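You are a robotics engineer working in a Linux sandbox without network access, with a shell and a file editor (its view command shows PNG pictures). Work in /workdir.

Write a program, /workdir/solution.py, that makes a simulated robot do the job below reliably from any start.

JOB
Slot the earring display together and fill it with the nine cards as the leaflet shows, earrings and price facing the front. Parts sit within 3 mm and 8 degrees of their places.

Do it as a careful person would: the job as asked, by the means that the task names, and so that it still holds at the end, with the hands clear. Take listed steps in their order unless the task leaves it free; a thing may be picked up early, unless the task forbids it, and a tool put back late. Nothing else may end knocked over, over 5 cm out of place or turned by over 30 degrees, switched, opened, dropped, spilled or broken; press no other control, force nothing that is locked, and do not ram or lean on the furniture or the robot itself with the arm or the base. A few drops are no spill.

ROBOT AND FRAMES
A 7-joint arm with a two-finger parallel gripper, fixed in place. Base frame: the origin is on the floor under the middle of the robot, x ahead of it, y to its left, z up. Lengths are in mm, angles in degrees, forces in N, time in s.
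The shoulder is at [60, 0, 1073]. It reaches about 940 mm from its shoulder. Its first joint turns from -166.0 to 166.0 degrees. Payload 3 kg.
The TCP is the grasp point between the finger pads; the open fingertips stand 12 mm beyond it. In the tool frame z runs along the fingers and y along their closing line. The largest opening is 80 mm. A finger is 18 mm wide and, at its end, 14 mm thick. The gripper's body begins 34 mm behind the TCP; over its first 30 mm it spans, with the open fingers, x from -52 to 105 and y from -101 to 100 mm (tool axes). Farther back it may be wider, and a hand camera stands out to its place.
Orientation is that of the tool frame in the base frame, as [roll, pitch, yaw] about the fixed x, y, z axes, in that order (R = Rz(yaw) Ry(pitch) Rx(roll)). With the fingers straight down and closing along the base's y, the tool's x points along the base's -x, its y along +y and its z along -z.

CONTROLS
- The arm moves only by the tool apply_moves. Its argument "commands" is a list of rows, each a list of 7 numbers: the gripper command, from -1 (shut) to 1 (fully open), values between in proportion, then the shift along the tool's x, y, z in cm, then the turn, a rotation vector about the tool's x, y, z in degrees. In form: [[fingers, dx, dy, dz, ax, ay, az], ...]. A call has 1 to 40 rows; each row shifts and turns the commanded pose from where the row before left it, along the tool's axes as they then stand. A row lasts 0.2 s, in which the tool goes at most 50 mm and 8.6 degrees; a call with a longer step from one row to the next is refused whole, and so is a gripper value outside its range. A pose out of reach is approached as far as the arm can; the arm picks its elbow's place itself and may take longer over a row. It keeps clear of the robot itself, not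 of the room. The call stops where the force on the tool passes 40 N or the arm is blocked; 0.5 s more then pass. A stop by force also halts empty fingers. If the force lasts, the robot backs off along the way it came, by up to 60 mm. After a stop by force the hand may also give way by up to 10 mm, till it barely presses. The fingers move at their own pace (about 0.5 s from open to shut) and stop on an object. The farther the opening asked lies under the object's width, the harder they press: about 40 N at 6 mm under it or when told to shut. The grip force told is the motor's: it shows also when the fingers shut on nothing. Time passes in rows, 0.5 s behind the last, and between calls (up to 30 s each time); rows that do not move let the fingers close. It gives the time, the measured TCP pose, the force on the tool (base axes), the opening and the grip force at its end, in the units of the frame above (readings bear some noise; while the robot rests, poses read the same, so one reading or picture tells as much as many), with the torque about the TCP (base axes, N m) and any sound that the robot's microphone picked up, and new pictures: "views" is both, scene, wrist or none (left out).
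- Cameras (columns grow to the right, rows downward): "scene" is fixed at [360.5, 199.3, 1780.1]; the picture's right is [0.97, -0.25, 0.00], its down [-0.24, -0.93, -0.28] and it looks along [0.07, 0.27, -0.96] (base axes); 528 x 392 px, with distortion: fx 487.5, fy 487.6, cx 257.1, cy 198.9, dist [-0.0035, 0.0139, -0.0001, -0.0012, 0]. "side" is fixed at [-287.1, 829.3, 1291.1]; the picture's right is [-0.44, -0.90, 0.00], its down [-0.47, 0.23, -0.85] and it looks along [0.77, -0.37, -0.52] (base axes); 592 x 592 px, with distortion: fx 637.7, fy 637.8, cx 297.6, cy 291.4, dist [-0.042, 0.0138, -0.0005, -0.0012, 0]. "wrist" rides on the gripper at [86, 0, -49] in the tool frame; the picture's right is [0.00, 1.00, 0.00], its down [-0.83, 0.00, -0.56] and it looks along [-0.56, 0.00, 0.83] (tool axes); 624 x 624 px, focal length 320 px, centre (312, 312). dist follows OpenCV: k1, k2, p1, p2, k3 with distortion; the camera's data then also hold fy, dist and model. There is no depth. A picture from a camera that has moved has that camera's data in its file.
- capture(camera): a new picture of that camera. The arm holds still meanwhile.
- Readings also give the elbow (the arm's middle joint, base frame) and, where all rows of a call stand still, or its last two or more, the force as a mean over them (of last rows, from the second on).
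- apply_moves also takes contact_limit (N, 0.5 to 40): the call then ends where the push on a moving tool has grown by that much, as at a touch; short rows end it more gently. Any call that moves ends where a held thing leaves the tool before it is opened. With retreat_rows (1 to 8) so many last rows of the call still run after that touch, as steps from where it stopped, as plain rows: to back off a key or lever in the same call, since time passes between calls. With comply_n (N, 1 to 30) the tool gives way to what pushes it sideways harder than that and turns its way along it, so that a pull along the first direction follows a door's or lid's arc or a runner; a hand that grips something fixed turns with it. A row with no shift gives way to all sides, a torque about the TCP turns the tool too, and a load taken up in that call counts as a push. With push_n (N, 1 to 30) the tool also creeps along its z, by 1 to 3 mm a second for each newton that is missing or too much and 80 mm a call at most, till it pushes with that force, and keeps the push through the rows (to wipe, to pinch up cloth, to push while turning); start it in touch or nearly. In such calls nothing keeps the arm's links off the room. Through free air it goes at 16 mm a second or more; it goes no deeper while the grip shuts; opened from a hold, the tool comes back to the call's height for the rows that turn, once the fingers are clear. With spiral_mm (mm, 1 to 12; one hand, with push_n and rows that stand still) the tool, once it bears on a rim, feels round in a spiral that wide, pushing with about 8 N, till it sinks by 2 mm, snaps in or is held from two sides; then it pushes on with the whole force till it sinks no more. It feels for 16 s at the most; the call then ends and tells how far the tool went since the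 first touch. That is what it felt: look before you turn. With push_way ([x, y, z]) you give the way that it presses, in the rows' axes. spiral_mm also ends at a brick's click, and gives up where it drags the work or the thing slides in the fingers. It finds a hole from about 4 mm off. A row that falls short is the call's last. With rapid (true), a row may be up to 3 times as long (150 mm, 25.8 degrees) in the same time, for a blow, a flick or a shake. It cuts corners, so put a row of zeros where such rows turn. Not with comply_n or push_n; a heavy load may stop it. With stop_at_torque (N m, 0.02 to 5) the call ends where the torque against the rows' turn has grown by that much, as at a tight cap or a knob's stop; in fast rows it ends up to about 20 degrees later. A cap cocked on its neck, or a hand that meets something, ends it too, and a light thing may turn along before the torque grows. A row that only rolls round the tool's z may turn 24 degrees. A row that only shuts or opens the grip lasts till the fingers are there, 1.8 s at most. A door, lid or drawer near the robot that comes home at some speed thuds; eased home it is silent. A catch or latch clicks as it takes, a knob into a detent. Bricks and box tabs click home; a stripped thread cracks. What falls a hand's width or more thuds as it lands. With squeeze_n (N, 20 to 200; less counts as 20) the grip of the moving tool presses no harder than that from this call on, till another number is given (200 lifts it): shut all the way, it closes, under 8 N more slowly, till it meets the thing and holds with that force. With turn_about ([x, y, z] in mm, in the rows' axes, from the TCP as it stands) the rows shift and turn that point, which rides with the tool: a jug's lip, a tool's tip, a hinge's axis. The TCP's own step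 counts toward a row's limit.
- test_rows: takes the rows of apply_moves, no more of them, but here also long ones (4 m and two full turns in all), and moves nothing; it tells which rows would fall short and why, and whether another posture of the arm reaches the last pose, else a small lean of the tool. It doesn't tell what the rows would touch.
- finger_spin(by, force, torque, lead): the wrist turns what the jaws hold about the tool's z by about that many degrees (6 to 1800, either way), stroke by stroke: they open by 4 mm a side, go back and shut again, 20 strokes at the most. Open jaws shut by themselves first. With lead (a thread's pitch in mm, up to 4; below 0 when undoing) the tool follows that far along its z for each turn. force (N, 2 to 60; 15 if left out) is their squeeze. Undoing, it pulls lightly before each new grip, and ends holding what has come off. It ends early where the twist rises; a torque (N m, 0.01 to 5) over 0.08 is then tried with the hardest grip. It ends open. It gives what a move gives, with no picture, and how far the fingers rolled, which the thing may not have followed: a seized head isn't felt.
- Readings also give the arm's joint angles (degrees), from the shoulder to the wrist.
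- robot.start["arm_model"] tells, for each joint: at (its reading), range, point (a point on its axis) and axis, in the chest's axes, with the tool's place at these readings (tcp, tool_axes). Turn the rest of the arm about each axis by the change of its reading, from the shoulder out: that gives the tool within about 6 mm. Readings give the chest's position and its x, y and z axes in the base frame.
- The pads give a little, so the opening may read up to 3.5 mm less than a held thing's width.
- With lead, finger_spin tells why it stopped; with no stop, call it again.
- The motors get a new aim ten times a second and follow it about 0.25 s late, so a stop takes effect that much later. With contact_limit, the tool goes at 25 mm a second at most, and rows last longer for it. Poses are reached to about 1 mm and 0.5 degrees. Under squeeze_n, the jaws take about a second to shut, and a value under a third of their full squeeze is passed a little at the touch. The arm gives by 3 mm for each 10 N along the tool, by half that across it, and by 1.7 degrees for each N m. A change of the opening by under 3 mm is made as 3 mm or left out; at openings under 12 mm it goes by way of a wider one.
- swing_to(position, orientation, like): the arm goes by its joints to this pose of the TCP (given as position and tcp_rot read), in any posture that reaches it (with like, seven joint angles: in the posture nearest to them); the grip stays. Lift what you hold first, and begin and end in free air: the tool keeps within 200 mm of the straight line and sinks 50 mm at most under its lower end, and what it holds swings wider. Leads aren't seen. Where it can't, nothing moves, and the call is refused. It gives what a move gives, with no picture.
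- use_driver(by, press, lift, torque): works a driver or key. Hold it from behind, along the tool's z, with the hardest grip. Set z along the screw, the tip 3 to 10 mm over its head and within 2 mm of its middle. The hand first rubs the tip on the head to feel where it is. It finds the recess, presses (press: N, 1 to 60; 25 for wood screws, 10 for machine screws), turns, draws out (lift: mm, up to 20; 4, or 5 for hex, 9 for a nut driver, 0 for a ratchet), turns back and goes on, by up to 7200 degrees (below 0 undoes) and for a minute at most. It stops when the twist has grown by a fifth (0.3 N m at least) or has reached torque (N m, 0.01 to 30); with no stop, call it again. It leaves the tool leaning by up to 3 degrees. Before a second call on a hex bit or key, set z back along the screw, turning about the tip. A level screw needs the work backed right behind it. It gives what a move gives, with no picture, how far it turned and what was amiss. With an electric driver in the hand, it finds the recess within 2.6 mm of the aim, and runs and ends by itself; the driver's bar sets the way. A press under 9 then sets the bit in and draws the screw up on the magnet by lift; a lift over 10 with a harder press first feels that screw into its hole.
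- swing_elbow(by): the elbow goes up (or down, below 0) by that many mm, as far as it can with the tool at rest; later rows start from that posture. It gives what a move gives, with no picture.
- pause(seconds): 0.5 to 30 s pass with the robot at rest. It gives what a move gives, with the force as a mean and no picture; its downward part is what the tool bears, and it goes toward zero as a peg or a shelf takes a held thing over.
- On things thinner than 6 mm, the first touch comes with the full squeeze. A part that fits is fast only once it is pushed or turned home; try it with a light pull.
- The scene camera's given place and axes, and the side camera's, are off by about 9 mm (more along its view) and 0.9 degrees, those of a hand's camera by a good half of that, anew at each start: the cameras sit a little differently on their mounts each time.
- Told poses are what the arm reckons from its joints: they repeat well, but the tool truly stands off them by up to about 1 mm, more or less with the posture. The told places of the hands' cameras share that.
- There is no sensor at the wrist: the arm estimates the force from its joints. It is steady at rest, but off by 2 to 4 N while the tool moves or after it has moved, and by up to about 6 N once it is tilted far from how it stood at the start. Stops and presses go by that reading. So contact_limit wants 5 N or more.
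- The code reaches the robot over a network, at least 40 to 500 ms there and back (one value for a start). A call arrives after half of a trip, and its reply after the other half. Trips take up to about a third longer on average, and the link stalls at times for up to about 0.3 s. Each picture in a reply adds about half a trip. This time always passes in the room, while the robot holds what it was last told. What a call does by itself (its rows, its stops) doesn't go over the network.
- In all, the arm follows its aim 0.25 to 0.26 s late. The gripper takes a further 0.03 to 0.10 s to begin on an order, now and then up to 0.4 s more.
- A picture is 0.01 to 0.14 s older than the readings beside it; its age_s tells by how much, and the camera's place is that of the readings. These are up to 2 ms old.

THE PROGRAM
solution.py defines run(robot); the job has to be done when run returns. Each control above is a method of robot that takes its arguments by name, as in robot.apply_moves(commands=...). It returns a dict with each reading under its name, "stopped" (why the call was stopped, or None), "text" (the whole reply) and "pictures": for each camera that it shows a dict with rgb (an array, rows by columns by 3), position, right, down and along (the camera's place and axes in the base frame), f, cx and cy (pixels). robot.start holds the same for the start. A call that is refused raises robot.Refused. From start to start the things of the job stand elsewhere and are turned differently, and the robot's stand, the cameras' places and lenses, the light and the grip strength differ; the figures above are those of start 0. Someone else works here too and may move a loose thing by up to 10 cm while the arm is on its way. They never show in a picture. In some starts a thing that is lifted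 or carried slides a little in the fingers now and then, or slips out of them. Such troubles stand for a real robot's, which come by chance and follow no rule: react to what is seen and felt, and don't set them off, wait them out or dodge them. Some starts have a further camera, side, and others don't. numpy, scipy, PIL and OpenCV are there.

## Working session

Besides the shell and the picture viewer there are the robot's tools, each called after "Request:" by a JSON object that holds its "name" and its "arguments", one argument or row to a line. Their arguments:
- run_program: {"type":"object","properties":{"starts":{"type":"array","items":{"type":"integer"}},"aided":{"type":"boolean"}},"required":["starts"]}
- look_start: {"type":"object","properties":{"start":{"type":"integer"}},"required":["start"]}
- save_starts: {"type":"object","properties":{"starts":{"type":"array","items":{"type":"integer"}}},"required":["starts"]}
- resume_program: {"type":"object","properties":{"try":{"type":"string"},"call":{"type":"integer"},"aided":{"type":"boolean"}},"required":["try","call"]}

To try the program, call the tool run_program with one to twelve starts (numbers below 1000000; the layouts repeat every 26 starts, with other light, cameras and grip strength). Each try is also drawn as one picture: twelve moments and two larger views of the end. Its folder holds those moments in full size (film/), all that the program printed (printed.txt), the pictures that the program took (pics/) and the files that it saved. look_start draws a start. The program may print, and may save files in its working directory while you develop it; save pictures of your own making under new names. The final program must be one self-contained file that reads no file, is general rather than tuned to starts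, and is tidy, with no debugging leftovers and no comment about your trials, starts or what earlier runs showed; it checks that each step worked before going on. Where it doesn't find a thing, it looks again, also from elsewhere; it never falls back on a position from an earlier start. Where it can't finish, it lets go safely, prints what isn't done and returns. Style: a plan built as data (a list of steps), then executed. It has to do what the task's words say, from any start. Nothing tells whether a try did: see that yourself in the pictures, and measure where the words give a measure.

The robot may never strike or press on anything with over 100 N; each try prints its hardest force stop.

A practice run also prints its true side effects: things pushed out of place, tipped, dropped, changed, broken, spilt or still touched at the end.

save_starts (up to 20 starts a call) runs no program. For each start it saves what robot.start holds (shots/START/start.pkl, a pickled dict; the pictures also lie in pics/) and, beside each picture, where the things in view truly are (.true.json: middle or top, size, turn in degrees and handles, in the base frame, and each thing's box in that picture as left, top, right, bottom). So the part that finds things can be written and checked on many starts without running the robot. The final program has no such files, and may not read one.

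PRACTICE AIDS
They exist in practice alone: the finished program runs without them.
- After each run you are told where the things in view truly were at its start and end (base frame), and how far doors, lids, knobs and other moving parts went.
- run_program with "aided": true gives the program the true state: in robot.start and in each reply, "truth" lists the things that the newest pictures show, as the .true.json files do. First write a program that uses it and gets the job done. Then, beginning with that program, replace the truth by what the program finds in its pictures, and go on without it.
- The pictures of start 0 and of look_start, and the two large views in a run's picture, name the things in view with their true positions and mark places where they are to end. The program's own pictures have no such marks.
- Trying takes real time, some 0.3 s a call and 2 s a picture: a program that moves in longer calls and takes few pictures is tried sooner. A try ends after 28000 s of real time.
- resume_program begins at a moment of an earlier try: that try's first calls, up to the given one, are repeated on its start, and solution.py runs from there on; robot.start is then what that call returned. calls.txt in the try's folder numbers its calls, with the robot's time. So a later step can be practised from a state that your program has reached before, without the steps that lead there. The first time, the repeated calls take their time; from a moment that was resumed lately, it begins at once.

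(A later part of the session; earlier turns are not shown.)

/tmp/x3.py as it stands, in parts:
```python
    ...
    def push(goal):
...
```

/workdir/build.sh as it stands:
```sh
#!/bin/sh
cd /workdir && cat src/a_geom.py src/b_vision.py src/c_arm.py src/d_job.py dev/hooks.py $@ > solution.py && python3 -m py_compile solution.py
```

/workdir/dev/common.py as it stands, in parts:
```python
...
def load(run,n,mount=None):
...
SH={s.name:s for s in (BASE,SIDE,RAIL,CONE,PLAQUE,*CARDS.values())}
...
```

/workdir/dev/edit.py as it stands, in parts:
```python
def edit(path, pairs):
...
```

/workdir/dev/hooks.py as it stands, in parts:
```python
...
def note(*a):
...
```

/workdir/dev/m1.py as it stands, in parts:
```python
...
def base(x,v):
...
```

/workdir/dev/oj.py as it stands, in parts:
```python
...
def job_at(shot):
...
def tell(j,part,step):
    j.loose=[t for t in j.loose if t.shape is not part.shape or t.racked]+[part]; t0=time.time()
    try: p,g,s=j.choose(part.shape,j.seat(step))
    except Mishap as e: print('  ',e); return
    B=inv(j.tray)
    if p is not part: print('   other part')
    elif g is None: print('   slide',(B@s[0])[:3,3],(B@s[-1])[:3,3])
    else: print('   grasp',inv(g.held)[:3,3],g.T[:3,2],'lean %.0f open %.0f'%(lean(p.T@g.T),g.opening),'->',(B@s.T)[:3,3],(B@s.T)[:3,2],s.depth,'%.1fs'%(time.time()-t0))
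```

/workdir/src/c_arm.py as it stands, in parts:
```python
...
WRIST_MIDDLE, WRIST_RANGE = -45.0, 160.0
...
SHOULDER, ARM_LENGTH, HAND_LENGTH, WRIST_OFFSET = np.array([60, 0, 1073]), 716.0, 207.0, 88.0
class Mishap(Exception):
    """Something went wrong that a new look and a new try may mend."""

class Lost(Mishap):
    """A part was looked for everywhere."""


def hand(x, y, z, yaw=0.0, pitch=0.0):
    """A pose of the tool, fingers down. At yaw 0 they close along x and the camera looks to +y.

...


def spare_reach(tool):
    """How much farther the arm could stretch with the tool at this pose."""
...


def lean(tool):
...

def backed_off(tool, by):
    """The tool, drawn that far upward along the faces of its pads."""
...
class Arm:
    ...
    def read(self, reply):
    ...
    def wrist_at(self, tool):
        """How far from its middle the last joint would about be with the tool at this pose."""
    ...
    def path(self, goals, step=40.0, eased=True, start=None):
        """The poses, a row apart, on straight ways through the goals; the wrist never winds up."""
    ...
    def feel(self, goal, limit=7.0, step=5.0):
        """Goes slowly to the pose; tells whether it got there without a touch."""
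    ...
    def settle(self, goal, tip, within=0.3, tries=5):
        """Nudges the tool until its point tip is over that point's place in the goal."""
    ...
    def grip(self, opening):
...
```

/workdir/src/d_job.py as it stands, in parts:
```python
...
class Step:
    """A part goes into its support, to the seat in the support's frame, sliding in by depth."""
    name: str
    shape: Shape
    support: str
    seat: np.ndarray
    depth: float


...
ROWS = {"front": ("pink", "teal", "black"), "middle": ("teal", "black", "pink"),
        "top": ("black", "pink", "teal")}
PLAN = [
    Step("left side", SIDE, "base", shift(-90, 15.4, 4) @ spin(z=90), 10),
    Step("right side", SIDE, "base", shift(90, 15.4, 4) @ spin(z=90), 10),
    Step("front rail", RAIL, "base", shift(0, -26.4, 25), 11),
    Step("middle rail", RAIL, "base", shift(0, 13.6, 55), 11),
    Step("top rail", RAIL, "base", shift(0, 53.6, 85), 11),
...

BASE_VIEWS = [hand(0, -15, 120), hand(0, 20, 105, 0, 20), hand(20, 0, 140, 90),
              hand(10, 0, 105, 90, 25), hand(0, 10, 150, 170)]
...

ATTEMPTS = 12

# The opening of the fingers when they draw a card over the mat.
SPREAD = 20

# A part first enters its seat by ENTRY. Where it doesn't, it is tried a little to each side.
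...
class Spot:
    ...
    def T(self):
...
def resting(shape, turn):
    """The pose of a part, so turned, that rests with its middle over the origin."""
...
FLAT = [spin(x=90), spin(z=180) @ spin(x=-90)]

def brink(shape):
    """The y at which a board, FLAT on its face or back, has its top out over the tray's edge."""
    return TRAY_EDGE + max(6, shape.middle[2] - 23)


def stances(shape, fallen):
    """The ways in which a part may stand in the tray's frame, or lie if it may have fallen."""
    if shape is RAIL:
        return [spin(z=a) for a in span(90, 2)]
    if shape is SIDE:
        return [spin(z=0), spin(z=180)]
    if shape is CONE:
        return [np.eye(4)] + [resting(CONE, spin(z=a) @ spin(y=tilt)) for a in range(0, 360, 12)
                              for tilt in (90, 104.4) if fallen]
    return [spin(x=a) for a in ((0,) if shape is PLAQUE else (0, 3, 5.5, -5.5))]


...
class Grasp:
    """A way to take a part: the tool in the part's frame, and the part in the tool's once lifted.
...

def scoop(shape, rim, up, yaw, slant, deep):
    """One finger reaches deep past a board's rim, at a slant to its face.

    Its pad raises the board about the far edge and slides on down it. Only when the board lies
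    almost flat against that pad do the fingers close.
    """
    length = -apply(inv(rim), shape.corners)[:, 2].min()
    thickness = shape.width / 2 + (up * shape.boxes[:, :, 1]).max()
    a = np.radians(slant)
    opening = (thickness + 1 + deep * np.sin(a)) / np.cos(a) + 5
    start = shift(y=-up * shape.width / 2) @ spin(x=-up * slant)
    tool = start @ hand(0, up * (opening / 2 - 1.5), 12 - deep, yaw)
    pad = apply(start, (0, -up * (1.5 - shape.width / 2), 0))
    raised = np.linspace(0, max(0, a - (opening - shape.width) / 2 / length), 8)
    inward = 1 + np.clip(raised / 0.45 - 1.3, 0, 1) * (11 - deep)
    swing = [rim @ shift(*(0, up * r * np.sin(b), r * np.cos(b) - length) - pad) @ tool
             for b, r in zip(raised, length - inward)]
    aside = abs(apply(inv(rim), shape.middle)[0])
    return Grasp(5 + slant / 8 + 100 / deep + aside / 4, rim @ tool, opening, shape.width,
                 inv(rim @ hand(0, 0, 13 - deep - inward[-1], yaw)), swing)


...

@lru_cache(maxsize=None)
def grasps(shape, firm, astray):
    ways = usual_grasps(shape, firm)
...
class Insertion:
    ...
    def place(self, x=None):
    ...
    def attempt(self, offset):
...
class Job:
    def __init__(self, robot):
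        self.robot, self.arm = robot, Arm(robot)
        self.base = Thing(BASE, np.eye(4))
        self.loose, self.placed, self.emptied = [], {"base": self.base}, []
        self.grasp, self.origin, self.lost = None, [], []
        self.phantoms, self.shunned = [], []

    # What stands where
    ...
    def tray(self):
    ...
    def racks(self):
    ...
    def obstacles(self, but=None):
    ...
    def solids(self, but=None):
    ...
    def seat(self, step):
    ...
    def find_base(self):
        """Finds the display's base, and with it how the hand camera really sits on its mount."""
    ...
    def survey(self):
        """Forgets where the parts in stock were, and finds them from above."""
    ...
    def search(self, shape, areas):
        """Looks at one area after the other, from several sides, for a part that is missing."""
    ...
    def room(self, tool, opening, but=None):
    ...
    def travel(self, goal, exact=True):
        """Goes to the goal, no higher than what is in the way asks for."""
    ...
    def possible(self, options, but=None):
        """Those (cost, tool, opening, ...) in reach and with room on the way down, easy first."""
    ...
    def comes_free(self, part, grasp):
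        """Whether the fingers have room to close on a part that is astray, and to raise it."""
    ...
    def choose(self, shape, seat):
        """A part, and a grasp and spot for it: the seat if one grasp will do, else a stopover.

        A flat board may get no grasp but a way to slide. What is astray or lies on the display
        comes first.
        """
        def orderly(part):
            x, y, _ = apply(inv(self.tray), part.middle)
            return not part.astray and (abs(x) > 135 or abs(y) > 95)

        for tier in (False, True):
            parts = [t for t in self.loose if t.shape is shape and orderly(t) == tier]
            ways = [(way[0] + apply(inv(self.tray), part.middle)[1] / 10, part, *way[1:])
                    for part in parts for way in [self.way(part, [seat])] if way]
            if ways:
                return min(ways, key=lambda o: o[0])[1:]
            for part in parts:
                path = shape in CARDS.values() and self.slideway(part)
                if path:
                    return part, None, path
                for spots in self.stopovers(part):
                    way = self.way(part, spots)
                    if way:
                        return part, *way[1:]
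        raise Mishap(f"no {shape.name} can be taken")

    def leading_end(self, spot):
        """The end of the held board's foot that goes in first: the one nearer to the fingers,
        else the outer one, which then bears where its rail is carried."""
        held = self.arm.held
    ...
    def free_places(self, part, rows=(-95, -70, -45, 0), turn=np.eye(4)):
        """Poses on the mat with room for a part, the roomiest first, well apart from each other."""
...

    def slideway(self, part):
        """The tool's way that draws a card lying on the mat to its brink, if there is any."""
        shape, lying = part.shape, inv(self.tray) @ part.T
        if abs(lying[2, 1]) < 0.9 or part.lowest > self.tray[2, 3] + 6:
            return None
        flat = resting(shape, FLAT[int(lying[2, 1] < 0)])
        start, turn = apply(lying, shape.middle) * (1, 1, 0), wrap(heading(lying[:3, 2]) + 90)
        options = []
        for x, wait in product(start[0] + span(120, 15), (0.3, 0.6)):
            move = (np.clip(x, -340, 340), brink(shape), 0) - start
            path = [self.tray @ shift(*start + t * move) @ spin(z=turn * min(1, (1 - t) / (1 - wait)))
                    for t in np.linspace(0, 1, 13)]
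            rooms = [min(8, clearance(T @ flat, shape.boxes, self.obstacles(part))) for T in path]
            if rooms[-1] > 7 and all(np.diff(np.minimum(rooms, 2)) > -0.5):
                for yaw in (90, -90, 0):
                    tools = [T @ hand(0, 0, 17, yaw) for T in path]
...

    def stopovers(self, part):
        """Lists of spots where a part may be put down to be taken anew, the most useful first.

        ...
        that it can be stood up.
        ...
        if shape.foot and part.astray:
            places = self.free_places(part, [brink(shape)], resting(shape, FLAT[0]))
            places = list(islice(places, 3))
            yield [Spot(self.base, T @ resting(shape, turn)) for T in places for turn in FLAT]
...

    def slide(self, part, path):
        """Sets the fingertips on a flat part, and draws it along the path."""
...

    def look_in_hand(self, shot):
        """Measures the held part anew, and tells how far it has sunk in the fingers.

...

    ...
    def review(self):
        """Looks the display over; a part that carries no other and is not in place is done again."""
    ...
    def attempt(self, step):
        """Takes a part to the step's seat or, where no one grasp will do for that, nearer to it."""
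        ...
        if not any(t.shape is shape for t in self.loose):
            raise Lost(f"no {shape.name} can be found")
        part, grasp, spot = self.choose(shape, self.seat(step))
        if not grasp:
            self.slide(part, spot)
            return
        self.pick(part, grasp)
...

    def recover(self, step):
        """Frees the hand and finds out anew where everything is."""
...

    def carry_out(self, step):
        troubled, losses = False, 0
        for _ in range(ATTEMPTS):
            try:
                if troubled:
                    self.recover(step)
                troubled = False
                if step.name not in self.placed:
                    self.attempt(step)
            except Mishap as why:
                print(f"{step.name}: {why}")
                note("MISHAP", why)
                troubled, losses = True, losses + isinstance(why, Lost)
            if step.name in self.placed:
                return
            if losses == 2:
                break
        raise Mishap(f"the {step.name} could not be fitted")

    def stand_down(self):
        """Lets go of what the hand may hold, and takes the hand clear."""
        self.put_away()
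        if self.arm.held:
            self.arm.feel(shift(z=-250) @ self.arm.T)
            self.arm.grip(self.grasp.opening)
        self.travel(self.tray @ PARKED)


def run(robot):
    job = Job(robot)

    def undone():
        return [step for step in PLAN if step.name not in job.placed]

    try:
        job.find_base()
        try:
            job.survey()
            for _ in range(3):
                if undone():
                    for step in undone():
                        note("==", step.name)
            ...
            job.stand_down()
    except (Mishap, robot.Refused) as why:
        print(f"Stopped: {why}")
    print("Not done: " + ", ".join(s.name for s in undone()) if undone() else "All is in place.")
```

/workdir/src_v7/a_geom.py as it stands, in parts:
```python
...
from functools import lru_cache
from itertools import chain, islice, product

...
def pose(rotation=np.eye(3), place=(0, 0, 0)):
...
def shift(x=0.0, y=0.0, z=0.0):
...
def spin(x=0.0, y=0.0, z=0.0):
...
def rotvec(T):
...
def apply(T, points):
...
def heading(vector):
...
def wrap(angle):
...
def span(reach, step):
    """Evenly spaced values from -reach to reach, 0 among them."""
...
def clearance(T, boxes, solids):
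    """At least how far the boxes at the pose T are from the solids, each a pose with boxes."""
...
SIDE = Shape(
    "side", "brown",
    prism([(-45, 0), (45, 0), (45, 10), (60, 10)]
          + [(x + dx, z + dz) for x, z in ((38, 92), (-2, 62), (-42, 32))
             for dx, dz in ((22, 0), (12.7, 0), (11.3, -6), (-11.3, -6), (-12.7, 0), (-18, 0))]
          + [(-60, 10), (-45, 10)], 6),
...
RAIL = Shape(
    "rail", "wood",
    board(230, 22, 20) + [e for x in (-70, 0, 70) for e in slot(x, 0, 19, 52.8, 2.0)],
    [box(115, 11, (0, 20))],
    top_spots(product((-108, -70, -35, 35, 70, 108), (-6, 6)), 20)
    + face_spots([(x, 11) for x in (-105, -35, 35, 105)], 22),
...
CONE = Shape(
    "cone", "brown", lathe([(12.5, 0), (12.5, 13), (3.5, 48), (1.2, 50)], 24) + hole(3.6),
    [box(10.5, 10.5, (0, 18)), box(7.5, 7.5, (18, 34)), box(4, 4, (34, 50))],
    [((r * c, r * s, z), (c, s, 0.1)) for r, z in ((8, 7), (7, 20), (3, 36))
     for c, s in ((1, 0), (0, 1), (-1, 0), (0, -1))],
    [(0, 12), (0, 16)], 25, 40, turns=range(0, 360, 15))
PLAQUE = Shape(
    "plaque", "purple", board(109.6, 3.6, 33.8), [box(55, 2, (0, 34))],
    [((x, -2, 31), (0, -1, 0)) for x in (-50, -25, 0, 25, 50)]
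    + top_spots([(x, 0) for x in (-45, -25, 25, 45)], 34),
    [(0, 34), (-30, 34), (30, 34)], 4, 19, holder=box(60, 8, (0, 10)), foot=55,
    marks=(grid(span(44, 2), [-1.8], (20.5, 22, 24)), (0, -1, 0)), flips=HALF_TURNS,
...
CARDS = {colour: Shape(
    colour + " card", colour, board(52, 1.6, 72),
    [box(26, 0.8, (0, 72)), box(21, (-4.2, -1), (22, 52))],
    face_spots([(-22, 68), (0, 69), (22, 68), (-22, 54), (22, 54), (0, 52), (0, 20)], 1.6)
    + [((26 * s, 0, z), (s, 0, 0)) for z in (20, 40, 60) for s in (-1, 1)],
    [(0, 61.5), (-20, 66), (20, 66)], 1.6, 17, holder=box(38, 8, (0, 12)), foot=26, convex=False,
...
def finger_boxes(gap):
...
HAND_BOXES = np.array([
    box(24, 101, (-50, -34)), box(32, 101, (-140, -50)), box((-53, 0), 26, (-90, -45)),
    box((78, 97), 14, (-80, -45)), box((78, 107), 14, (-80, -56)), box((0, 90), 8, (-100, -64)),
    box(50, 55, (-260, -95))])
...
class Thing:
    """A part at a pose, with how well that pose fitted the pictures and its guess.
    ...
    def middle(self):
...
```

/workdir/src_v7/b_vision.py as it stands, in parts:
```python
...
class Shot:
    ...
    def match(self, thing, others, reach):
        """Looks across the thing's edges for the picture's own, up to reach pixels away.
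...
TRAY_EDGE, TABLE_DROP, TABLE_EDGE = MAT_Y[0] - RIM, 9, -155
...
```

```bash
cd /workdir && cat dev/edit.py && cp -r src src_v8 && python3 - <<'EOF'
import sys; sys.path.insert(0,'dev')
from edit import edit
edit('src/d_job.py',[
('''    """A part goes into its support, to the seat in the support's frame, sliding in by depth."""
    name: str
''','''    """A part goes into its support, to the seat in the support's frame, sliding in by depth.

    The leaflet leaves the order free among the steps of one stage.
    """
    stage: str
    name: str
'''),
(('''    Step("left side", SIDE''','''BASE_VIEWS = '''),
'''    Step("sides", "left side", SIDE, "base", shift(-90, 15.4, 4) @ spin(z=90), 10),
    Step("sides", "right side", SIDE, "base", shift(90, 15.4, 4) @ spin(z=90), 10),
    Step("rails", "front rail", RAIL, "base", shift(0, -26.4, 25), 11),
    Step("rails", "middle rail", RAIL, "base", shift(0, 13.6, 55), 11),
    Step("rails", "top rail", RAIL, "base", shift(0, 53.6, 85), 11),
    Step("cones", "left cone", CONE, "base", shift(-102, -66, 14), 10),
    Step("cones", "right cone", CONE, "base", shift(102, -66, 14), 10),
    Step("plaque", "plaque", PLAQUE, "base", shift(0, -68, 4), 10),
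] + [Step(row, f"{colour} card of the {row} row", card, f"{row} rail",
          shift(70 * (colours.index(colour) - 1), 0.1, 10), 10)
     for row, colours in ROWS.items() for colour, card in CARDS.items()]

'''),
('''ATTEMPTS = 12

# The opening of the fingers when they draw a card over the mat.
SPREAD = 20
''','''ATTEMPTS = 12
'''),
(('''def brink(shape):''','''def stances('''),
'''def foothold(shape):
    """How far behind an edge the middle of a flat board stays when its top is to stick out."""
    return max(4, shape.middle[2] - 23)


'''),
(('''def scoop(shape''','''@lru_cache(maxsize=None)
def grasps'''),
'''def scoop(shape, rim, up, yaw, slant, deep, wide):
    """One finger reaches deep past a board's rim, at a slant to its face.

    Its pad raises the board about the far edge. The fingers close only when that will lay the
    board flat against the pad. Opened wide, they keep the leaning hand higher off the table.
    """
    length = -apply(inv(rim), shape.corners)[:, 2].min()
    thickness = shape.width / 2 + (up * shape.boxes[:, :, 1]).max()
    a = np.radians(slant)
    opening = min(80, length * np.sin(a) * 1.5) * wide
    opening = max(opening, (thickness + 1 + deep * np.sin(a)) / np.cos(a) + 7)
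    start = shift(y=-up * shape.width / 2) @ spin(x=-up * slant)
    tool = start @ hand(0, up * (opening / 2 - 1.5), 12 - deep, yaw)
    pad = apply(start, (0, -up * (1.5 - shape.width / 2), 0))
    raised = max(0, a - np.arcsin(min(1, (opening - shape.width) / 2 / length)))
    swing = [rim @ shift(*(0, up * r * np.sin(b), r * np.cos(b) - length) - pad) @ tool
             for b, r in np.linspace((0, length - 1), (raised, length - 1 - 5 * a), 8)]
    aside = abs(apply(inv(rim), shape.middle)[0])
    return Grasp(5 + slant / 8 + 100 / deep + aside / 4 + 4 * wide, rim @ tool, opening,
                 shape.width, inv(rim @ hand(0, 0, 10 - deep, yaw)), swing)


def scoops(shape):
    rims = [shift(x, 0, z) @ spin(y=outward) for x, z, outward in shape.rims]
    ways = (scoop(shape, *how) for how in
            product(rims, (-1, 1), (90, 270), (0, 25, 38, 46, 53), (3.5, 5, 7, 10), (0, 1)))
    return [way for way in ways if clearance(inv(way.held), finger_boxes(shape.width),
                                             [(np.eye(4), shape.boxes)]) > -1]


'''),
(('''    def slideway(self, part):''','''    def stopovers('''),
'''    def runway(self, part):
        """The first and last pose of shut fingers that push a lying board toward the front.

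        It goes as far as the next edge, of a rack or of the tray, over which it can stick out.
        """
        lying = replace(part, T=inv(self.tray) @ part.T)
        x, y, _ = lying.middle
        boxes = [apply(inv(self.tray) @ T, holder[0]) for T, holder in self.racks()]
        edges = [b[:, 1].min() for b in boxes if b[:, 0].min() < x < b[:, 0].max()] + [TRAY_EDGE]
        gaps = [y - edge - foothold(part.shape) for edge in edges]
        gap = min((gap for gap in gaps if gap > 5), default=None)
        if abs(lying.T[2, 1]) < 0.9 or gap is None:
            return None
        options = []
        for course, aside, yaw, level in product(span(50, 10), span(16, 8), (0, 90, 180, 270),
                                                 sorted({0, 14, *(round(b[1, 2]) for b in boxes)})):
            frame = self.tray @ shift(x, y, 0) @ spin(z=course)
            corners = apply(inv(frame), part.corners)
            rear = corners[corners[:, 1] > corners[:, 1].max() - 1.5]
            if level > rear[:, 2].max() - 1 or abs(aside - np.clip(aside, *np.sort(rear[:, 0])[[0, -1]])) > 10:
                continue
            tool = frame @ hand(aside, rear[:, 1].max() + (14.3 if yaw % 180 else 9.3) + 4, 12.7 + level, yaw)
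            move = -frame[:3, 1] * (gap / np.cos(np.radians(course)) + 4)
            skew = abs(heading(apply(inv(frame) @ part.T, (1, 0, 0)) - apply(inv(frame) @ part.T, (0, 0, 0))) % 180 - 90)
            options.append((level + abs(course) / 8 + abs(aside) / 3 - skew / 6, tool, 0, move))
        others = self.obstacles(part)
        for _, tool, _, move in self.possible(options):
            way = [shift(*move * t) for t in np.linspace(0, 1, 9)]
            rooms = [clearance(shift(z=3) @ T @ part.T, part.shape.boxes[:1], others) for T in way]
            if min(rooms) > min(0, rooms[0] - 1) and all(self.room(T @ tool, 0, part) > 0.5 for T in way):
                return tool, way[-1] @ tool
        return None

'''),
('''            places = self.free_places(part, [brink(shape)], resting(shape, FLAT[0]))
''','''            places = self.free_places(part, [TRAY_EDGE + foothold(shape)], resting(shape, FLAT[0]))
'''),
('''                path = shape in CARDS.values() and self.slideway(part)
                if path:
                    return part, None, path
                for spots in self.stopovers(part):
                    way = self.way(part, spots)
                    if way:
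                        return part, *way[1:]
        raise Mishap(f"no {shape.name} can be taken")
''','''                for spots in self.stopovers(part):
                    way = self.way(part, spots)
                    if way:
                        return part, *way[1:]
                runway = shape.foot and part.astray and self.runway(part)
                if runway:
                    return part, None, runway
        raise DeadEnd(f"no {shape.name} can be taken")
'''),
(('''    def slide(self, part, path):''','''    def look_in_hand('''),
'''    def push(self, part, first, last):
        """Pushes a lying board along by its rear edge; it then has to be found anew."""
        arm = self.arm
        note("slide", apply(inv(self.tray), first[:3, 3]), apply(inv(self.tray), last[:3, 3]), rotvec(inv(self.tray @ hand(0, 0, 0)) @ first))
        arm.grip(0)
        self.travel(shift(z=30) @ first)
        arm.settle(shift(z=15) @ first, np.zeros(3))
        if arm.feel(first, 5.0):
            arm.feel(last, 9.0, step=4.0)
        note("slid", (inv(last) @ arm.T)[:3, 3], arm.reply["wrist_force"])
        self.loose.remove(part)
        self.lost.append((part.shape, shift(*part.middle + last[:3, 3] - first[:3, 3])))
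        arm.move(shift(z=30) @ arm.T, step=15)
        arm.grip(part.shape.opening)

'''),
('''            self.slide(part, spot)
''','''            self.push(part, *spot)
'''),
('''raise Lost(f"no {shape.name} can be found")''','''raise DeadEnd(f"no {shape.name} can be found")'''),
('''        self.phantoms, self.shunned = [], []
''','''        self.phantoms, self.shunned, self.troubled = [], [], None
'''),
(('''    def carry_out(self, step):''','''    def stand_down('''),
'''    def carry_out(self, step):
        """Tries a step until it is done or seems hopeless for now."""
        dead_ends = 0
        for _ in range(ATTEMPTS):
            try:
                if self.troubled:
                    self.recover(self.troubled)
                self.troubled = None
                if step.name not in self.placed:
                    self.attempt(step)
            except Mishap as why:
                print(f"{step.name}: {why}")
                note("MISHAP", why)
                self.troubled = self.troubled or step
                dead_ends += isinstance(why, DeadEnd)
            if step.name in self.placed or dead_ends == 2:
                return

    def undone(self, steps=PLAN):
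        return [step for step in steps if step.name not in self.placed]

    def work(self):
        """Goes through the plan. A step that fails gets another go after the rest of its stage."""
        for _, stage in groupby(self.undone(), lambda step: step.stage):
            stage = list(stage)
            for _ in range(2):
                for step in self.undone(stage):
                    note("==", step.name)
                    self.carry_out(step)
            if self.undone(stage):
                raise Mishap(f"the {self.undone(stage)[0].name} could not be fitted")

'''),
(('''def run(robot):''','''    except (Mishap, robot.Refused) as why:'''),
'''def run(robot):
    job = Job(robot)
    try:
        job.find_base()
        try:
            job.survey()
            for _ in range(3):
                if job.undone():
                    job.work()
                    job.review()
        finally:
            job.stand_down()
'''),
('''    print("Not done: " + ", ".join(s.name for s in undone()) if undone() else "All is in place.")''',
'''    undone = ", ".join(step.name for step in job.undone())
    print(f"Not done: {undone}" if undone else "All is in place.")'''),
])
edit('src/c_arm.py',[('''class Lost(Mishap):
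    """A part was looked for everywhere."""''','''class DeadEnd(Mishap):
    """A part was looked for everywhere, or there is no way to take it."""''')])
edit('src/a_geom.py',[('from itertools import chain, islice, product','from itertools import chain, groupby, islice, product')])
EOF
grep -n "brink\|SPREAD\|Lost" src/*.py; ./build.sh && python3 -c "import solution"; cat dev/common.py | head -60; cat dev/v.py
```

```text
def edit(path, pairs):
    s=open(path).read()
    for a,b in pairs:
        if isinstance(a,tuple):
            i=s.index(a[0]); j=s.index(a[1],i); s=s[:i]+b+s[j:]
        else:
            assert s.count(a)==1,(path,a,s.count(a)); s=s.replace(a,b)
    open(path,'w').write(s)
src/d_job.py:632:        A board goes into an empty rack, or else is laid or tipped flat at the brink of the tray.
import sys,pickle,time,glob,os
_src=''.join(open('/workdir/src/'+f).read() for f in ('a_geom.py','b_vision.py'))
exec(_src)
np.set_printoptions(precision=2,suppress=True,linewidth=160)
def load(run,n,mount=None):
    d=pickle.load(open(f'/workdir/runs/{run}/s{n:03d}.pkl','rb'))
    s=Shot(d['pic'],d['tool'],d['gap'],d['mount'] if mount is None else mount); s.d=d
    return s
def overlay(shot,things,others=None,scale=2,crop=None,colour=(0,255,0),pts=True):
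    im=cv2.resize(shot.rgb,None,fx=scale,fy=scale,interpolation=cv2.INTER_CUBIC)
    for t in things:
        oth=[o.solid for o in things if o is not t] if others is None else others
        local,pix,across,found,outline=shot.match(t,oth,2.5)
        if not len(local): continue
        p=shot.project(apply(t.T,local))
        for q,f,m in zip(p,found,pix):
            ok=f and norm(q-m)<1.2
            cv2.circle(im,tuple(np.rint(((q+.5)*scale-.5)*16).astype(int)),max(12,scale*6),colour if ok else (255,0,0),-1,cv2.LINE_AA,4)
    if crop is not None:
        c=shot.project(np.array(crop[0],float)); r=crop[1]
        x0,y0=np.clip(np.rint(c-r),0,624-2*r).astype(int)
        im=im[y0*scale:(y0+2*r)*scale,x0*scale:(x0+2*r)*scale]
    return np.ascontiguousarray(im[::-1,::-1])
def sheet(ims,cols,out='/workdir/v1.png'):
    from PIL import Image
    ims=list(ims)
    while len(ims)%cols: ims.append(ims[0]*0)
    Image.fromarray(np.vstack([np.hstack(ims[i:i+cols]) for i in range(0,len(ims),cols)])).save(out)
def recal(run):
    f=f'/workdir/runs/{run}/cal2.pkl'
    if os.path.exists(f): return pickle.load(open(f,'rb'))
    D,_=pickle.load(open(f'/workdir/runs/{run}/cal.pkl','rb'))
    shots=[load(run,n,np.eye(4)) for n in range(1,7)]
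    D=shift(*D[:3,3])@spin(z=heading(D[:3,0]))
    firsts=[]
    for s in shots:
        ranked=rank(BASE,[s],[spin(z=heading(D[:3,0])+a) for a in span(1.5,1.5)],apply(D,grid(span(21,3),span(21,3),span(21,3))))
        fits=[fit(Thing(BASE,T),[s],[],(10,10,10,1.5,1.5,3),reaches=(8,6,4,2.5,2)) for T in islice(distinct(ranked,BASE,4),3)]
        firsts.append(max(fits,key=lambda t:t.quality))
    base=fit(Thing(BASE,D),shots,[],(10,10,10,1,1,3),reaches=(2.5,3,2,2),mount_sigmas=(5,5,5,.6,.6,.6),firsts=firsts)
    pickle.dump((base.T,shots[0].mount),open(f,'wb'))
    return base.T,shots[0].mount
SH={s.name:s for s in (BASE,SIDE,RAIL,CONE,PLAQUE,*CARDS.values())}
def things_of(s):
    st=s.d['state']
    T=[Thing(SH[n],T,*r) for n,T,*r in st['loose']]+[Thing(SH[n],T) for n,T in st['placed'].values()]
    if st['held']: T.append(Thing(SH[st['held'][0]],s.tool@st['held'][1]))
    return T
def nearest(s,name,p=None):
    p=s.tool[:3,3] if p is None else p
    return min((t for t in things_of(s) if name in t.shape.name),key=lambda t:norm(t.middle-p))
exec(open('/workdir/dev/common.py').read())
# usage: v.py run cols scale radius n:name ...
run=sys.argv[1]; cols,scale,rad=map(int,sys.argv[2:5]); ims=[]
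for a in sys.argv[5:]:
    n,_,name=a.partition(':'); s=load(run,int(n)); T=things_of(s)
    if name=='-': ims.append(overlay(s,[],scale=scale)); continue
    if not name: ims.append(overlay(s,T,scale=scale)); continue
    t=things_of(s)[-1] if name=='held' else nearest(s,name)
    ims.append(overlay(s,[t],[o.solid for o in T if norm(o.T-t.T)>1e-6],scale,(t.middle,rad)))
sheet(ims,cols)
```

```bash
cd /workdir && sed -i "s/elif g is None: print('   slide',(B@s\[0\])\[:3,3\],(B@s\[-1\])\[:3,3\])/elif g is None: print('   push',(B@s[0])[:3,3],(B@s[-1])[:3,3],'%.1fs'%(time.time()-t0))/" dev/oj.py && cat > dev/lies.py <<'EOF'
exec(open('/workdir/dev/oj.py').read())
import re
np.set_printoptions(precision=0,suppress=True)
for run in sys.argv[1:]:
    d=False
    for l in open(f'/workdir/runs/{run}/log.txt'):
        if 'DROP' in l or 'slipped' in l: d=True; name=re.search(r'(pink|teal|black) card|side|plaque|cone|rail',l).group(0)
        if '] lies' in l and d:
            v=np.array([float(x) for x in re.findall(r'-?\d+\.\d+',l)])
            if v[9]<0.8: continue
            d=False; n=int(re.match(r'\[s(\d+)',l).group(1)); s=load(run,n); j=job_at(s); shape=SH[name]
            y=v[3:6]/norm(v[3:6]); z=v[6:9]-y*(y@v[6:9]); z/=norm(z)
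            T=j.tray@pose(np.c_[np.cross(y,z),y,z],v[:3])@shift(*-shape.middle); p=Thing(shape,T,astray=True)
            if 'card' in name:
                j.emptied+=[t for t in j.loose if t.racked]; j.loose=[]
                step=next(st for st in PLAN[14:] if st.shape is shape)
                for st in PLAN:
                    if st is not step and st.name not in j.placed: j.placed[st.name]=Thing(st.shape,j.seat(st).T)
            else: step=next(st for st in PLAN if st.shape is shape and st.name not in j.placed)
            print(run,n,name,v[:3],(v[6:9]*10),len(j.emptied),end=''); tell(j,p,step)
EOF
python3 dev/lies.py 023_start0 023_start32 027_start0 027_start32
```

```text
023_start0 92 teal card [265.  -0.  15.] [ -0. -10.  -0.] 12   push [265.  49.  25.] [265.  -5.  25.] 5.7s
023_start0 132 black card [336. -27.  45.] [ 4. -5.  8.] 12   grasp [ 0. -0. 68.] [-0.  0. -1.] lean 36 open 17 -> [-70.  54.  95.] [0. 0. 1.] 10 1.8s
023_start32 61 pink card [187. -60.   6.] [ 8. -6.  1.] 12   no pink card can be taken
027_start0 61 pink card [156. -54.   9.] [ 7. -7. -1.] 12   no pink card can be taken
027_start0 86 teal card [159. -42.  13.] [ 9. -4. -2.] 12   no teal card can be taken
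027_start0 111 black card [256. -52.  12.] [ -0. -10.  -0.] 12   push [220.   0.  25.] [248. -77.  25.] 4.4s
027_start0 156 pink card [166.  38.  16.] [  0. -10.  -0.] 12   push [204.  88.  25.] [180.  46.  25.] 3.6s
027_start0 323 teal card [159. -42.  14.] [ 9. -4. -2.] 12   no teal card can be taken
027_start0 451 black card [201.  -1.  16.] [  0. -10.   2.] 12   grasp [-3.  0. 72.] [-0. -1. -1.] lean 26 open 25 -> [-70.  54.  95.] [0. 0. 1.] 10 0.8s
027_start32 91 teal card [213. -50.  12.] [  0. -10.  -0.] 12   push [213.   4.  25.] [213. -75.  25.] 3.2s
027_start32 118 black card [318. -45.  12.] [ -0. -10.   0.] 12   no black card can be taken
027_start32 162 pink card [206.  60.  19.] [ -1. -10.   1.] 12   grasp [-3.  0. 72.] [-0. -1. -1.] lean 32 open 25 -> [ 0. 54. 95.] [0. 0. 1.] 10 0.8s
027_start32 456 teal card [129.   9.  34.] [-3. -0.  9.] 12   no teal card can be taken
027_start32 483 black card [169.  36.  13.] [10. -1.  1.] 12   grasp [-26.   0.  62.] [ 1.  1. -0.] lean 13 open 62 -> [-221.  -54.   25.] [ 0. -1.  0.] 0.0 2.3s
```

```bash
cd /workdir && cat > /tmp/m.py <<'EOF'
exec(open('/workdir/dev/oj.py').read())
np.set_printoptions(precision=0,suppress=True)
seen=set(); trays=[]
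for p in sorted(glob.glob('/workdir/runs/0*_start*')):
    n=int(p.split('start')[1])%26
    if n in seen or not os.path.exists(p+'/s020.pkl'): continue
    try: T=pickle.load(open(p+'/s020.pkl','rb'))['state']['tray']
    except Exception: continue
    seen.add(n); trays.append((n,T)); 
s=load('027_start0',111); shape=CARDS['black']
for n,T in trays:
    j=job_at(s); j.loose=[]; j.emptied=[]; j.base.T=T; j.placed={'base':j.base}
    j.arm.T=T@hand(0,0,200); j.arm.joints=[0]*6+[WRIST_MIDDLE+wrap(heading(j.arm.T[:3,3])-heading(j.arm.T[:3,1])+90+45)]
    row=''
    for up in (1,0):
      for a in (0,40):
        for x in (-350,-280,-210,0,140,210,280,350):
            p=Thing(shape,T@shift(x,-125,0)@spin(z=a)@resting(shape,FLAT[1-up])@shift(y=-3.4*up*1.0)@np.eye(4),astray=True)
            p.T=shift(z=T[2,3]+(4.0 if up else 0.8)-p.middle[2])@p.T
            opts=[(g.cost,p.T@g.T,g.opening,g) for g in grasps(shape,True,True) if g.held[2,2]<-0.9]
            ok=next((o for o in j.possible(opts,p) if j.comes_free(p,o[3])),None)
            row+='%d'%min(9,(10-inv(ok[3].held)[2,3]+72)) if ok else '.'
        row+=' '
    print(n,apply(inv(T),SHOULDER),row,flush=True)
EOF
python3 /tmp/m.py
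```

```text
0 [  72. -621.  314.] 999....9 99....79 999....9 77....57 
1 [ 124. -620.  314.] 999..... 999....9 999..... 777....7 
11 [ -77. -671.  314.] 99..9999 99..9999 99..9999 77..7777 
10 [ -30. -522.  314.] .......9 ......79 .......9 ......57 
17 [  22. -570.  313.] 9......9 9.....39 9......9 7.....57 
2 [  71. -621.  313.] 999....9 99....79 999....9 77....57 
22 [  33. -654.  314.] 999...99 999..999 999...99 777..777 
3 [  72. -670.  313.] 999...99 999..999 999...99 777..777 
4 [ -26. -622.  313.] 99....99 9....999 99....99 7....777 
8 [  25. -621.  314.] 99....99 99....99 99....99 77....77 
5 [ -76. -622.  313.] 9....999 ....7999 9....999 ....7777 
6 [ -29. -671.  314.] 999.9999 999.9999 999.9999 775.7777 
7 [ 123. -620.  314.] 999..... 999....9 999..... 777....7 
9 [  71. -622.  314.] 999....9 99....79 999....9 77....57 
```

```bash
cd /workdir && grep -h -B2 "\] slid " runs/0*/log.txt | cut -c1-170 | head -40; for r in 030 031 032 033 034 035 036 037 040 041 042; do echo "== $r"; head -c 700 runs/${r}_start0/printed.txt; done; grep -n "push_n" runs/04[0-2]_start0/solution.py | cut -c1-330 | grep -v "follow(\[arm.T\] \* 6\|5.0, False), push_n=9.0"
```

```text
[s399 c1011] slide (330.4 -100.2 17.0) (330.4 -117.0 17.0) (-0.0 0.0 -1.2)
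[s399 c1015]    reply: in row 5: the force on the tool passed its limit at 40 N (the  gap 0.00 F (0.8 0.3 1.3)
[s399 c1015] slid (-13.7 0.1 -0.8) (0.8 0.3 1.3)
--
[s18 c47] lies (179.4 -89.0 4.3) (-0.0 -0.0 1.0) (0.0 -1.0 -0.0) 0.99
[s18 c47] slide (179.4 -89.0 17.0) (179.4 -125.0 17.0) (-0.0 0.0 -0.4)
[s18 c52] slid (-0.6 -3.9 0.1) (3.9 4.6 8.1)
--
[s36 c99] lies (178.1 -88.8 4.6) (-0.0 -0.0 1.0) (0.0 -1.0 -0.0) 0.99
[s36 c99] slide (178.1 -88.8 17.0) (178.1 -125.0 17.0) (-0.0 -0.0 -0.9)
[s36 c104] slid (0.7 -3.8 0.0) (3.6 4.7 8.0)
--
[s63 c176] lies (175.9 -61.2 4.6) (-0.0 -0.0 1.0) (0.1 -1.0 -0.0) 1.00
[s63 c176] slide (175.9 -61.2 17.0) (175.9 -125.0 17.0) (-0.0 -0.0 -6.0)
[s63 c181] slid (-4.3 0.2 -0.2) (4.0 5.1 8.0)
--
[s70 c197] lies (175.9 -120.6 4.4) (0.0 -0.0 1.0) (0.0 -1.0 -0.0) 1.00
[s70 c197] slide (175.9 -120.6 17.0) (175.9 -125.0 17.0) (-0.0 -0.0 -0.4)
[s70 c202] slid (0.3 -2.8 -0.1) (2.7 4.0 10.2)
--
[s77 c217] lies (176.5 -122.2 4.3) (-0.0 -0.0 1.0) (-0.0 -1.0 -0.0) 1.00
[s77 c217] slide (176.5 -122.2 17.0) (176.5 -125.0 17.0) (-0.0 -0.0 0.0)
[s77 c222] slid (-0.0 -3.1 0.0) (0.7 2.6 9.8)
--
[s84 c237] lies (176.7 -122.3 4.3) (-0.0 -0.0 1.0) (0.0 -1.0 -0.0) 1.00
[s84 c237] slide (176.7 -122.3 17.0) (176.7 -125.0 17.0) (0.0 -0.0 -0.0)
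[s84 c242] slid (0.5 -2.6 -0.1) (-0.4 1.9 10.5)
--
[s18 c47] lies (180.0 -89.9 4.4) (-0.0 0.0 1.0) (-0.0 -1.0 0.0) 0.88
[s18 c47] slide (180.0 -89.9 17.0) (180.0 -125.0 17.0) (-0.0 0.0 0.4)
[s18 c52] slid (-4.4 0.3 -0.7) (3.6 4.6 8.4)
--
[s45 c131] lies (179.6 -112.5 4.1) (-0.0 -0.0 1.0) (0.0 -1.0 -0.0) 0.95
[s45 c131] slide (179.6 -112.5 17.0) (179.6 -125.0 17.0) (-0.0 0.0 -0.6)
[s45 c137] slid (-4.6 0.1 -0.7) (4.5 4.1 9.1)
--
[s96 c270] lies (178.8 -115.7 4.3) (-0.0 -0.0 1.0) (0.0 -1.0 -0.0) 0.92
[s96 c270] slide (178.8 -115.7 17.0) (178.8 -125.0 17.0) (0.0 -0.0 -1.3)
[s96 c275] slid (0.3 -3.0 -0.8) (3.6 4.6 9.7)
--
== 030
start [ 330.1 -100.6   17.7] [0.1 0.3 1.9] stopped in row 8: the force on the tool changed by as much as was aske
   card [(90, array([ 331.1, -100.6,    3.1]))]
drag [ 330.1 -102.2   17.6] [0.1 2.3 3.4] 
drag [ 330.4 -107.    17.7] [-0.6  2.8  2.4] 
drag [ 329.5 -109.5   17.7] [-2.5  3.8  5.1] 
drag [ 330.  -110.7   17.9] [-0.4  1.4  0.1] stopped in row 2: the force on the tool passed its limit at 40 N (the 
   card [(90, array([ 331. , -107.6,    3.1]))]
   card [(90, array([ 331. , -107.6,    3.1]))]
probe [ 380.5 -109.8   12.6] [-0.7  0.9  0.7] stopped in row 13: the force on the tool changed by as much as was ask
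probe [ 380.6 -126.1   12.7] [-1.1 -0.1  1.9] stopped in row 13: the force== 031
0 sl74 d5 touch0 at[158. -54.   8.] n[ 0.2 -0.   1. ] no way
1 sl74 d5 touch4 at[158. -54.   9.] n[ 0.2 -0.   1. ] no way
2 sl74 d5 touch0 at[158. -54.   9.] n[ 0.2 -0.   1. ] no way
3 sl74 d5 touch4 at[158. -54.   9.] n[ 0.2 -0.   1. ] no way
4 sl74 d7 touch0 at[158. -54.   9.] n[ 0.2 -0.   1. ] no way
5 sl74 d7 touch4 at[158. -54.   9.] n[ 0.2 -0.   1. ] no way
6 sl74 d7 touch0 at[158. -54.   9.] n[ 0.2 -0.   1. ] no way
7 sl74 d7 touch4 at[158. -54.   8.] n[0.2 0.  1. ] no way
8 sl74 d5 touch0 at[158. -54.   8.] n[0.2 0.  1. ] no way
9 sl74 d5 touch4 at[158. -54.   9.] n[0.2 0.  1. ] no way
10 sl74 d5 touch0 at[158. -54.   8.] n[ 0.2 -0.   1. ] no way
11 sl74 d5 touch4 at[158. -54.   8.] == 032
0 sl74 d5 touch0 at[256. -52.  13.] n[-0. -0.  1.] x19 dz0.0 gap 0.0 0.0 depth -54.2 dx 0.3 1.3s 
1 sl74 d5 touch4 at[255. -49.  12.] n[-0.  0.  1.] x19 dz-1.1 gap 0.0 0.0 depth -58.9 dx 0.0 1.4s 
2 sl74 d5 touch0 at[254. -29.  11.] n[ 0.  -0.1  1. ] no way
3 sl74 d5 touch4 at[254. -29.  11.] n[-0.  -0.1  1. ] no way
4 sl74 d7 touch0 at[254. -29.  11.] n[-0.  -0.1  1. ] no way
5 sl74 d7 touch4 at[254. -29.  11.] n[-0.  -0.1  1. ] no way
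6 sl74 d7 touch0 at[254. -29.  11.] n[-0.  -0.1  1. ] no way
7 sl74 d7 touch4 at[254. -29.  11.] n[-0.  -0.1  1. ] no way
8 sl74 d5 touch0 at[254. -29.  11.] n[-0.  -0.1  1. ] no way
9 sl74 d5 touch4 at[254. -29.  11.] n[ 0.  -0.1  1. ] no way
10 sl74 d5 touc== 033
0 sl74 d5 touch0 at[256. -52.  13.] n[-0. -0.  1.] x19 dz0.0 gap 0.0 0.0 depth -57.5 dx -3.8 1.6s 
1 sl74 d5 touch4 at[252. -37.  12.] n[-0.  0.  1.] x19 dz-1.3 gap 0.4 0.4 depth 6.8 dx 0.2 6.1s 
2 sl74 d5 touch0 at[270. -18.  43.] n[0.  0.9 0.3] no way
== 034
0 sl74 d5 touch4 at[256. -52.  12.] n[-0. -0.  1.] x19 dz-1.3 gap 25.7 0.0 depth 3.3 dx 2.3 1.2s  the tool passed its limit at 50 N (the readi
1 sl74 d7 touch4 at[257. -46.  12.] n[-0. -0.  1.] no way
== 035
0 -90 0 0 2 stops [] Fz [-0. -0. -2.] end [ 328.2 -100.5    3.1] 0
0 -90 0 0 8 stops [] Fz [-1.  0. -0.] end [ 329.6 -100.5    3.1] 0
20 -90 0 0 4 stops [] Fz [-0. -1.  2.] end [ 328.9 -101.3    3.1] -2
20 -90 0 0.8 4 stops [] Fz [2. 4. 7.] end [ 324.7 -101.2    3.1] -1
0 -90 15 0 4 stops [] Fz [1. 0. 3.] end [ 336.7 -100.6    3.1] 1
20 -90 15 0.5 4 stops [] Fz [3. 1. 0.] end [ 330.3 -101.3    3.1] 1
20 -90 0 -0.3 4 stops [] Fz [-0.  0.  0.] end [ 330.3 -101.3    3.1] -3
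== 036
0 -90 0 0 4 stops ['[-19.    0.7]', '[10.8 14. ]', '[0.8 0.1]'] Fz [ 0. -1.  2.] end [ 331.1 -100.6    3.1] 0
20 -90 0 0.8 4 stops ['[-13.6  -0.4]', '[-3.2  5.4]', '[-4.8  1.3]'] Fz [2. 4. 6.] end [ 322.6 -100.5    3.1] -1
20 -90 0 2 4 stops ['[-9.8 -0. ]', '[-8.   1.1]', '[-8.1  0.9]'] Fz [ 4.  8. 14.] end [ 319.7 -103.3    3.1] -1
0 -90 0 2 4 stops ['[-12.9  -0.5]', '[-7.1  2.2]', '[-7.5  2.4]'] Fz [ 4.  8. 12.] end [ 319.7 -100.5    3.1] 1
20 0 0 1.2 4 stops ['[-23.9   0.7]', '[-17.7   3. ]', '[-19.7   0.2]'] Fz [3. 4. 7.] end [ 307.7 -102.6    3.1] 0
0 -90 15 1.2 4 stops ['[-41.5  -0.6]', '[-18.6  12.2]', '[-29.4  -3.6]'] Fz [-0. -1. -1.] end [ 300.6 -104.     3.1] 2
20 -90 15 1.2 10 sto== 037
0 sl74 d5 sq20 at[256. -52.  13.] n[-0. -0.  1.] x19 dz-1.6 gap 0.0 0.0 depth -51.5 dx 0.0 6.2s 
1 sl74 d5 sq20 at[256. -49.  13.] n[-0.   0.2  1. ] x19 dz-3.2 gap 0.0 0.0 depth -50.2 dx 0.0 2.5s 
2 sl74 d3.5 sq20 at[256. -43.  12.] n[-0.  0.  1.] x19 dz-1.7 gap 0.0 0.0 depth -52.1 dx -0.8 2.4s 
3 sl74 d5 sq20 at[255. -43.  12.] n[-0.  0.  1.] x19 dz-1.4 gap 0.0 0.0 depth -50.6 dx 0.6 6.2s 
4 sl74 d7 sq20 at[255. -40.  12.] n[-0.  0.  1.] x19 dz-0.9 gap 0.0 0.0 depth -52.9 dx 0.4 6.3s 
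5 sl74 d3.5 sq20 at[254. -34.  12.] n[-0.  0.  1.] x19 dz-1.2 gap 0.0 0.0 depth -56.2 dx 0.3 6.2s 
6 sl74 d5 sq20 at[253. -27.  11.] n[-0.  -0.1  1. ] no way
== 040
[ 182.67419027 -143.0103682    14.02206965] 16.402668336825744 31.7 (array([ 180.3, -118.8,    3.4]), 90)
2 0 [ 0.9  2.1 -0.4] (array([ 180.3, -118.8,    3.4]), 90) None
4 2 [-0.6  4.3  2.1] (array([ 179.6, -116.7,    3.4]), 88) None
4 5 [0.1 3.  4.6] (array([ 179.6, -116.7,    3.4]), 90) None
5 10 [ 0.3  5.5 10.6] (array([ 179.6, -113.9,    3.4]), 90) None
7 15 [-0.1  7.3 14.8] (array([ 179.6, -113.9,    3.4]), 90) None
10 22 [ 0.  10.3 21.9] (array([ 179.6, -113.9,    3.4]), 90) None
14 30 [-0.5 13.4 30.1] (array([ 179.6, -113.9,    3.4]), 90) None
20 40 [ 0.2 19.9 40.1] (array([ 179.6, -113.9,    3.4]), 90) None
== 041
74 7 1 12 y0 -118.8 [(12, 9, (13.4)), (28, 0, (14.8))]
74 7 0.5 12 y0 -117.4 [(12, 10, (5.6)), (28, 0, (9.9))]
74 5 1.5 12 y0 -107.5 [(12, 9, (19.8)), (28, 0, (21.2))]
68 3.5 1 12 y0 -86.3 [(12, 0, (0.0), 'stop')]
68 3.5 0.4 12 y0 -120.2 [(12, 10, (6.3)), (28, 0, (7.0))]
62 3 0.5 12 y0 -113.2 [(12, 11, (7.8)), (28, 0, (7.8))]
74 7 0.5 58 y0 -105.4 [(12, 10, (7.1)), (28, 0, (12.7))]
== 042
 (74, 5, 20, 3, 10, 0) gap 0.0 0.0 MISS 11 7.4s []
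push -108>-107.5 (-3>-3) (74, 7, 20, 3, 10, 0) gap 0.0 0.0 MISS 5 8.0s []
push -103>-102.6 (-3>-3) (74, 5, 20, 3, 10, 0) gap 0.0 0.0 MISS 13 7.3s []
push -90>-111.0 (-1>-3) (74, 7, 20, 3, 10, 0) gap 0.7 0.7 depth -54.6 4.4s []
push -98>-98.3 (-3>-3) (74, 5, 20, 3, 10, 25.0, 0) gap 0.0 0.0 MISS 3 6.1s []
push -96>-95.5 (-3>-3) (74, 7, 20, 3, 10, 25.0, 0) gap 0.6 0.6 depth -54.3 6.3s []
push -93>-92.7 (-3>-3) (74, 5, 20, 3, 10, 25.0, 0) gap 0.0 0.0 MISS 4 6.1s []
push -89>-89.1 (-4>-4) (74, 7, 20, 3, 10, 25.0, 0) gap 0.3 0.3 depth -54.9 6.1s []
push -86>-84.9 (-4>-4) (74, 5, 20, 3, 6, 0) gap 0.0 0.0 MISS 4 3.3s []
push -81>-81.3 (-4>-4) (74, 7
```

```bash
cd /workdir && grep -n "c34[0-9]\]" runs/027_start0/log.txt | cut -c1-150 | head; python3 - <<'EOF'
import sys; sys.path.insert(0,'dev')
from edit import edit
edit('src/d_job.py',[
('''    tool = start @ hand(0, up * (opening / 2 - 1.5), 12 - deep, yaw)
    pad = apply(start, (0, -up * (1.5 - shape.width / 2), 0))
''','''    tool = start @ hand(0, up * (opening / 2 - 1.1), 12 - deep, yaw)
    pad = apply(start, (0, -up * (1.1 - shape.width / 2), 0))
'''),
('(0, 25, 38, 46, 53), (3.5, 5, 7, 10), (0, 1))','(0, 25, 38, 47, 55), (2.7, 4.5, 7, 10), (0, 1))'),
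])
EOF
python3 dev/lies.py 027_start0 027_start32
```

```text
180:[s114 c341] look (256.3 -15.7 12.6) (0.2 -0.1 0.1) 0.97
181:[s114 c345]    reply: in row 4: the held thing left the tool; the commanded pose is  gap 0.00 F (0.2 0.5 0.7)
182:[s114 c345] grip 0.00 (0.5 -55.8 -53.1) (0.2 0.5 0.7)
183:[s114 c347] MISHAP the fingers missed the black card
027_start0 61 pink card [156. -54.   9.] [ 7. -7. -1.] 12   no pink card can be taken
027_start0 86 teal card [159. -42.  13.] [ 9. -4. -2.] 12   no teal card can be taken
027_start0 111 black card [256. -52.  12.] [ -0. -10.  -0.] 12   push [220.   0.  25.] [248. -77.  25.] 6.1s
027_start0 156 pink card [166.  38.  16.] [  0. -10.  -0.] 12   push [204.  88.  25.] [180.  46.  25.] 3.9s
027_start0 323 teal card [159. -42.  14.] [ 9. -4. -2.] 12   no teal card can be taken
027_start0 451 black card [201.  -1.  16.] [  0. -10.   2.] 12   grasp [-3.  0. 72.] [-0. -1. -1.] lean 24 open 26 -> [-70.  54.  95.] [0. 0. 1.] 10 0.9s
027_start32 91 teal card [213. -50.  12.] [  0. -10.  -0.] 12   push [213.   4.  25.] [213. -75.  25.] 3.4s
027_start32 118 black card [318. -45.  12.] [ -0. -10.   0.] 12   no black card can be taken
027_start32 162 pink card [206.  60.  19.] [ -1. -10.   1.] 12   grasp [-3.  0. 72.] [-0. -1. -1.] lean 30 open 26 -> [ 0. 54. 95.] [0. 0. 1.] 10 0.8s
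027_start32 456 teal card [129.   9.  34.] [-3. -0.  9.] 12   no teal card can be taken
027_start32 483 black card [169.  36.  13.] [10. -1.  1.] 12   grasp [-26.   0.  62.] [ 1.  1. -0.] lean 11 open 32 -> [-221.  -54.   25.] [ 0. -1.  0.] 0.0 3.0s
```

```bash
cd /workdir && cat > /tmp/m.py <<'EOF'
exec(open('/workdir/dev/oj.py').read())
np.set_printoptions(precision=1,suppress=True)
s=load('027_start0',114); j=job_at(s); shape=CARDS['black']
p=next(t for t in j.loose if t.astray and t.shape is shape)
j.emptied+=[t for t in j.loose if t.racked]; j.loose=[p]
print(apply(inv(j.tray),p.corners)[:,2], [apply(inv(j.tray),t.T[:3,3]) for t in j.emptied if t.shape is PLAQUE])
for up in (1,-1):
 for yaw in (90,270):
  for sl,dp,w in ((55,2.7,1),(55,2.7,0),(55,4.5,1)):
    g=scoop(shape,shift(3,0,72),up,yaw,sl,dp,w); T=p.T@g.T
    if T[2,2]>-0.5: continue
    far=min(spare_reach(backed_off(T,by)) for by in (0,50))
    print(yaw,sl,dp,'open %.0f'%g.opening,'wrist %.0f far %.0f near %.0f'%(j.arm.wrist_at(T),far,400-2.5*lean(T)-far),'hand %.1f fing %.1f'%(clearance(T,HAND_BOXES,j.solids(p)),clearance(T,finger_boxes(g.opening),j.solids(p))),[round(clearance(T,HAND_BOXES[i:i+1],j.solids(p)),1) for i in (0,1)],j.comes_free(p,g))
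EOF
python3 /tmp/m.py
```

```text
[11.5 11.3 13.1 12.9 11.6 11.5 13.2 13.1] [array([274.9, -55.7,  -0. ])]
90 55 2.7 open 80 wrist -56 far 287 near 25 hand 21.3 fing 0.3 [np.float64(21.3), np.float64(37.2)] True
90 55 2.7 open 15 wrist -57 far 303 near 9 hand 21.3 fing 0.3 [np.float64(21.3), np.float64(37.2)] True
90 55 4.5 open 80 wrist -56 far 286 near 27 hand 19.5 fing -1.1 [np.float64(19.5), np.float64(35.4)] False
270 55 2.7 open 80 wrist 124 far 287 near 25 hand 21.3 fing 0.3 [np.float64(21.3), np.float64(37.2)] True
270 55 2.7 open 15 wrist 123 far 303 near 9 hand 21.3 fing 0.3 [np.float64(21.3), np.float64(37.2)] True
270 55 4.5 open 80 wrist 124 far 286 near 27 hand 19.5 fing -1.1 [np.float64(19.5), np.float64(35.4)] False
```

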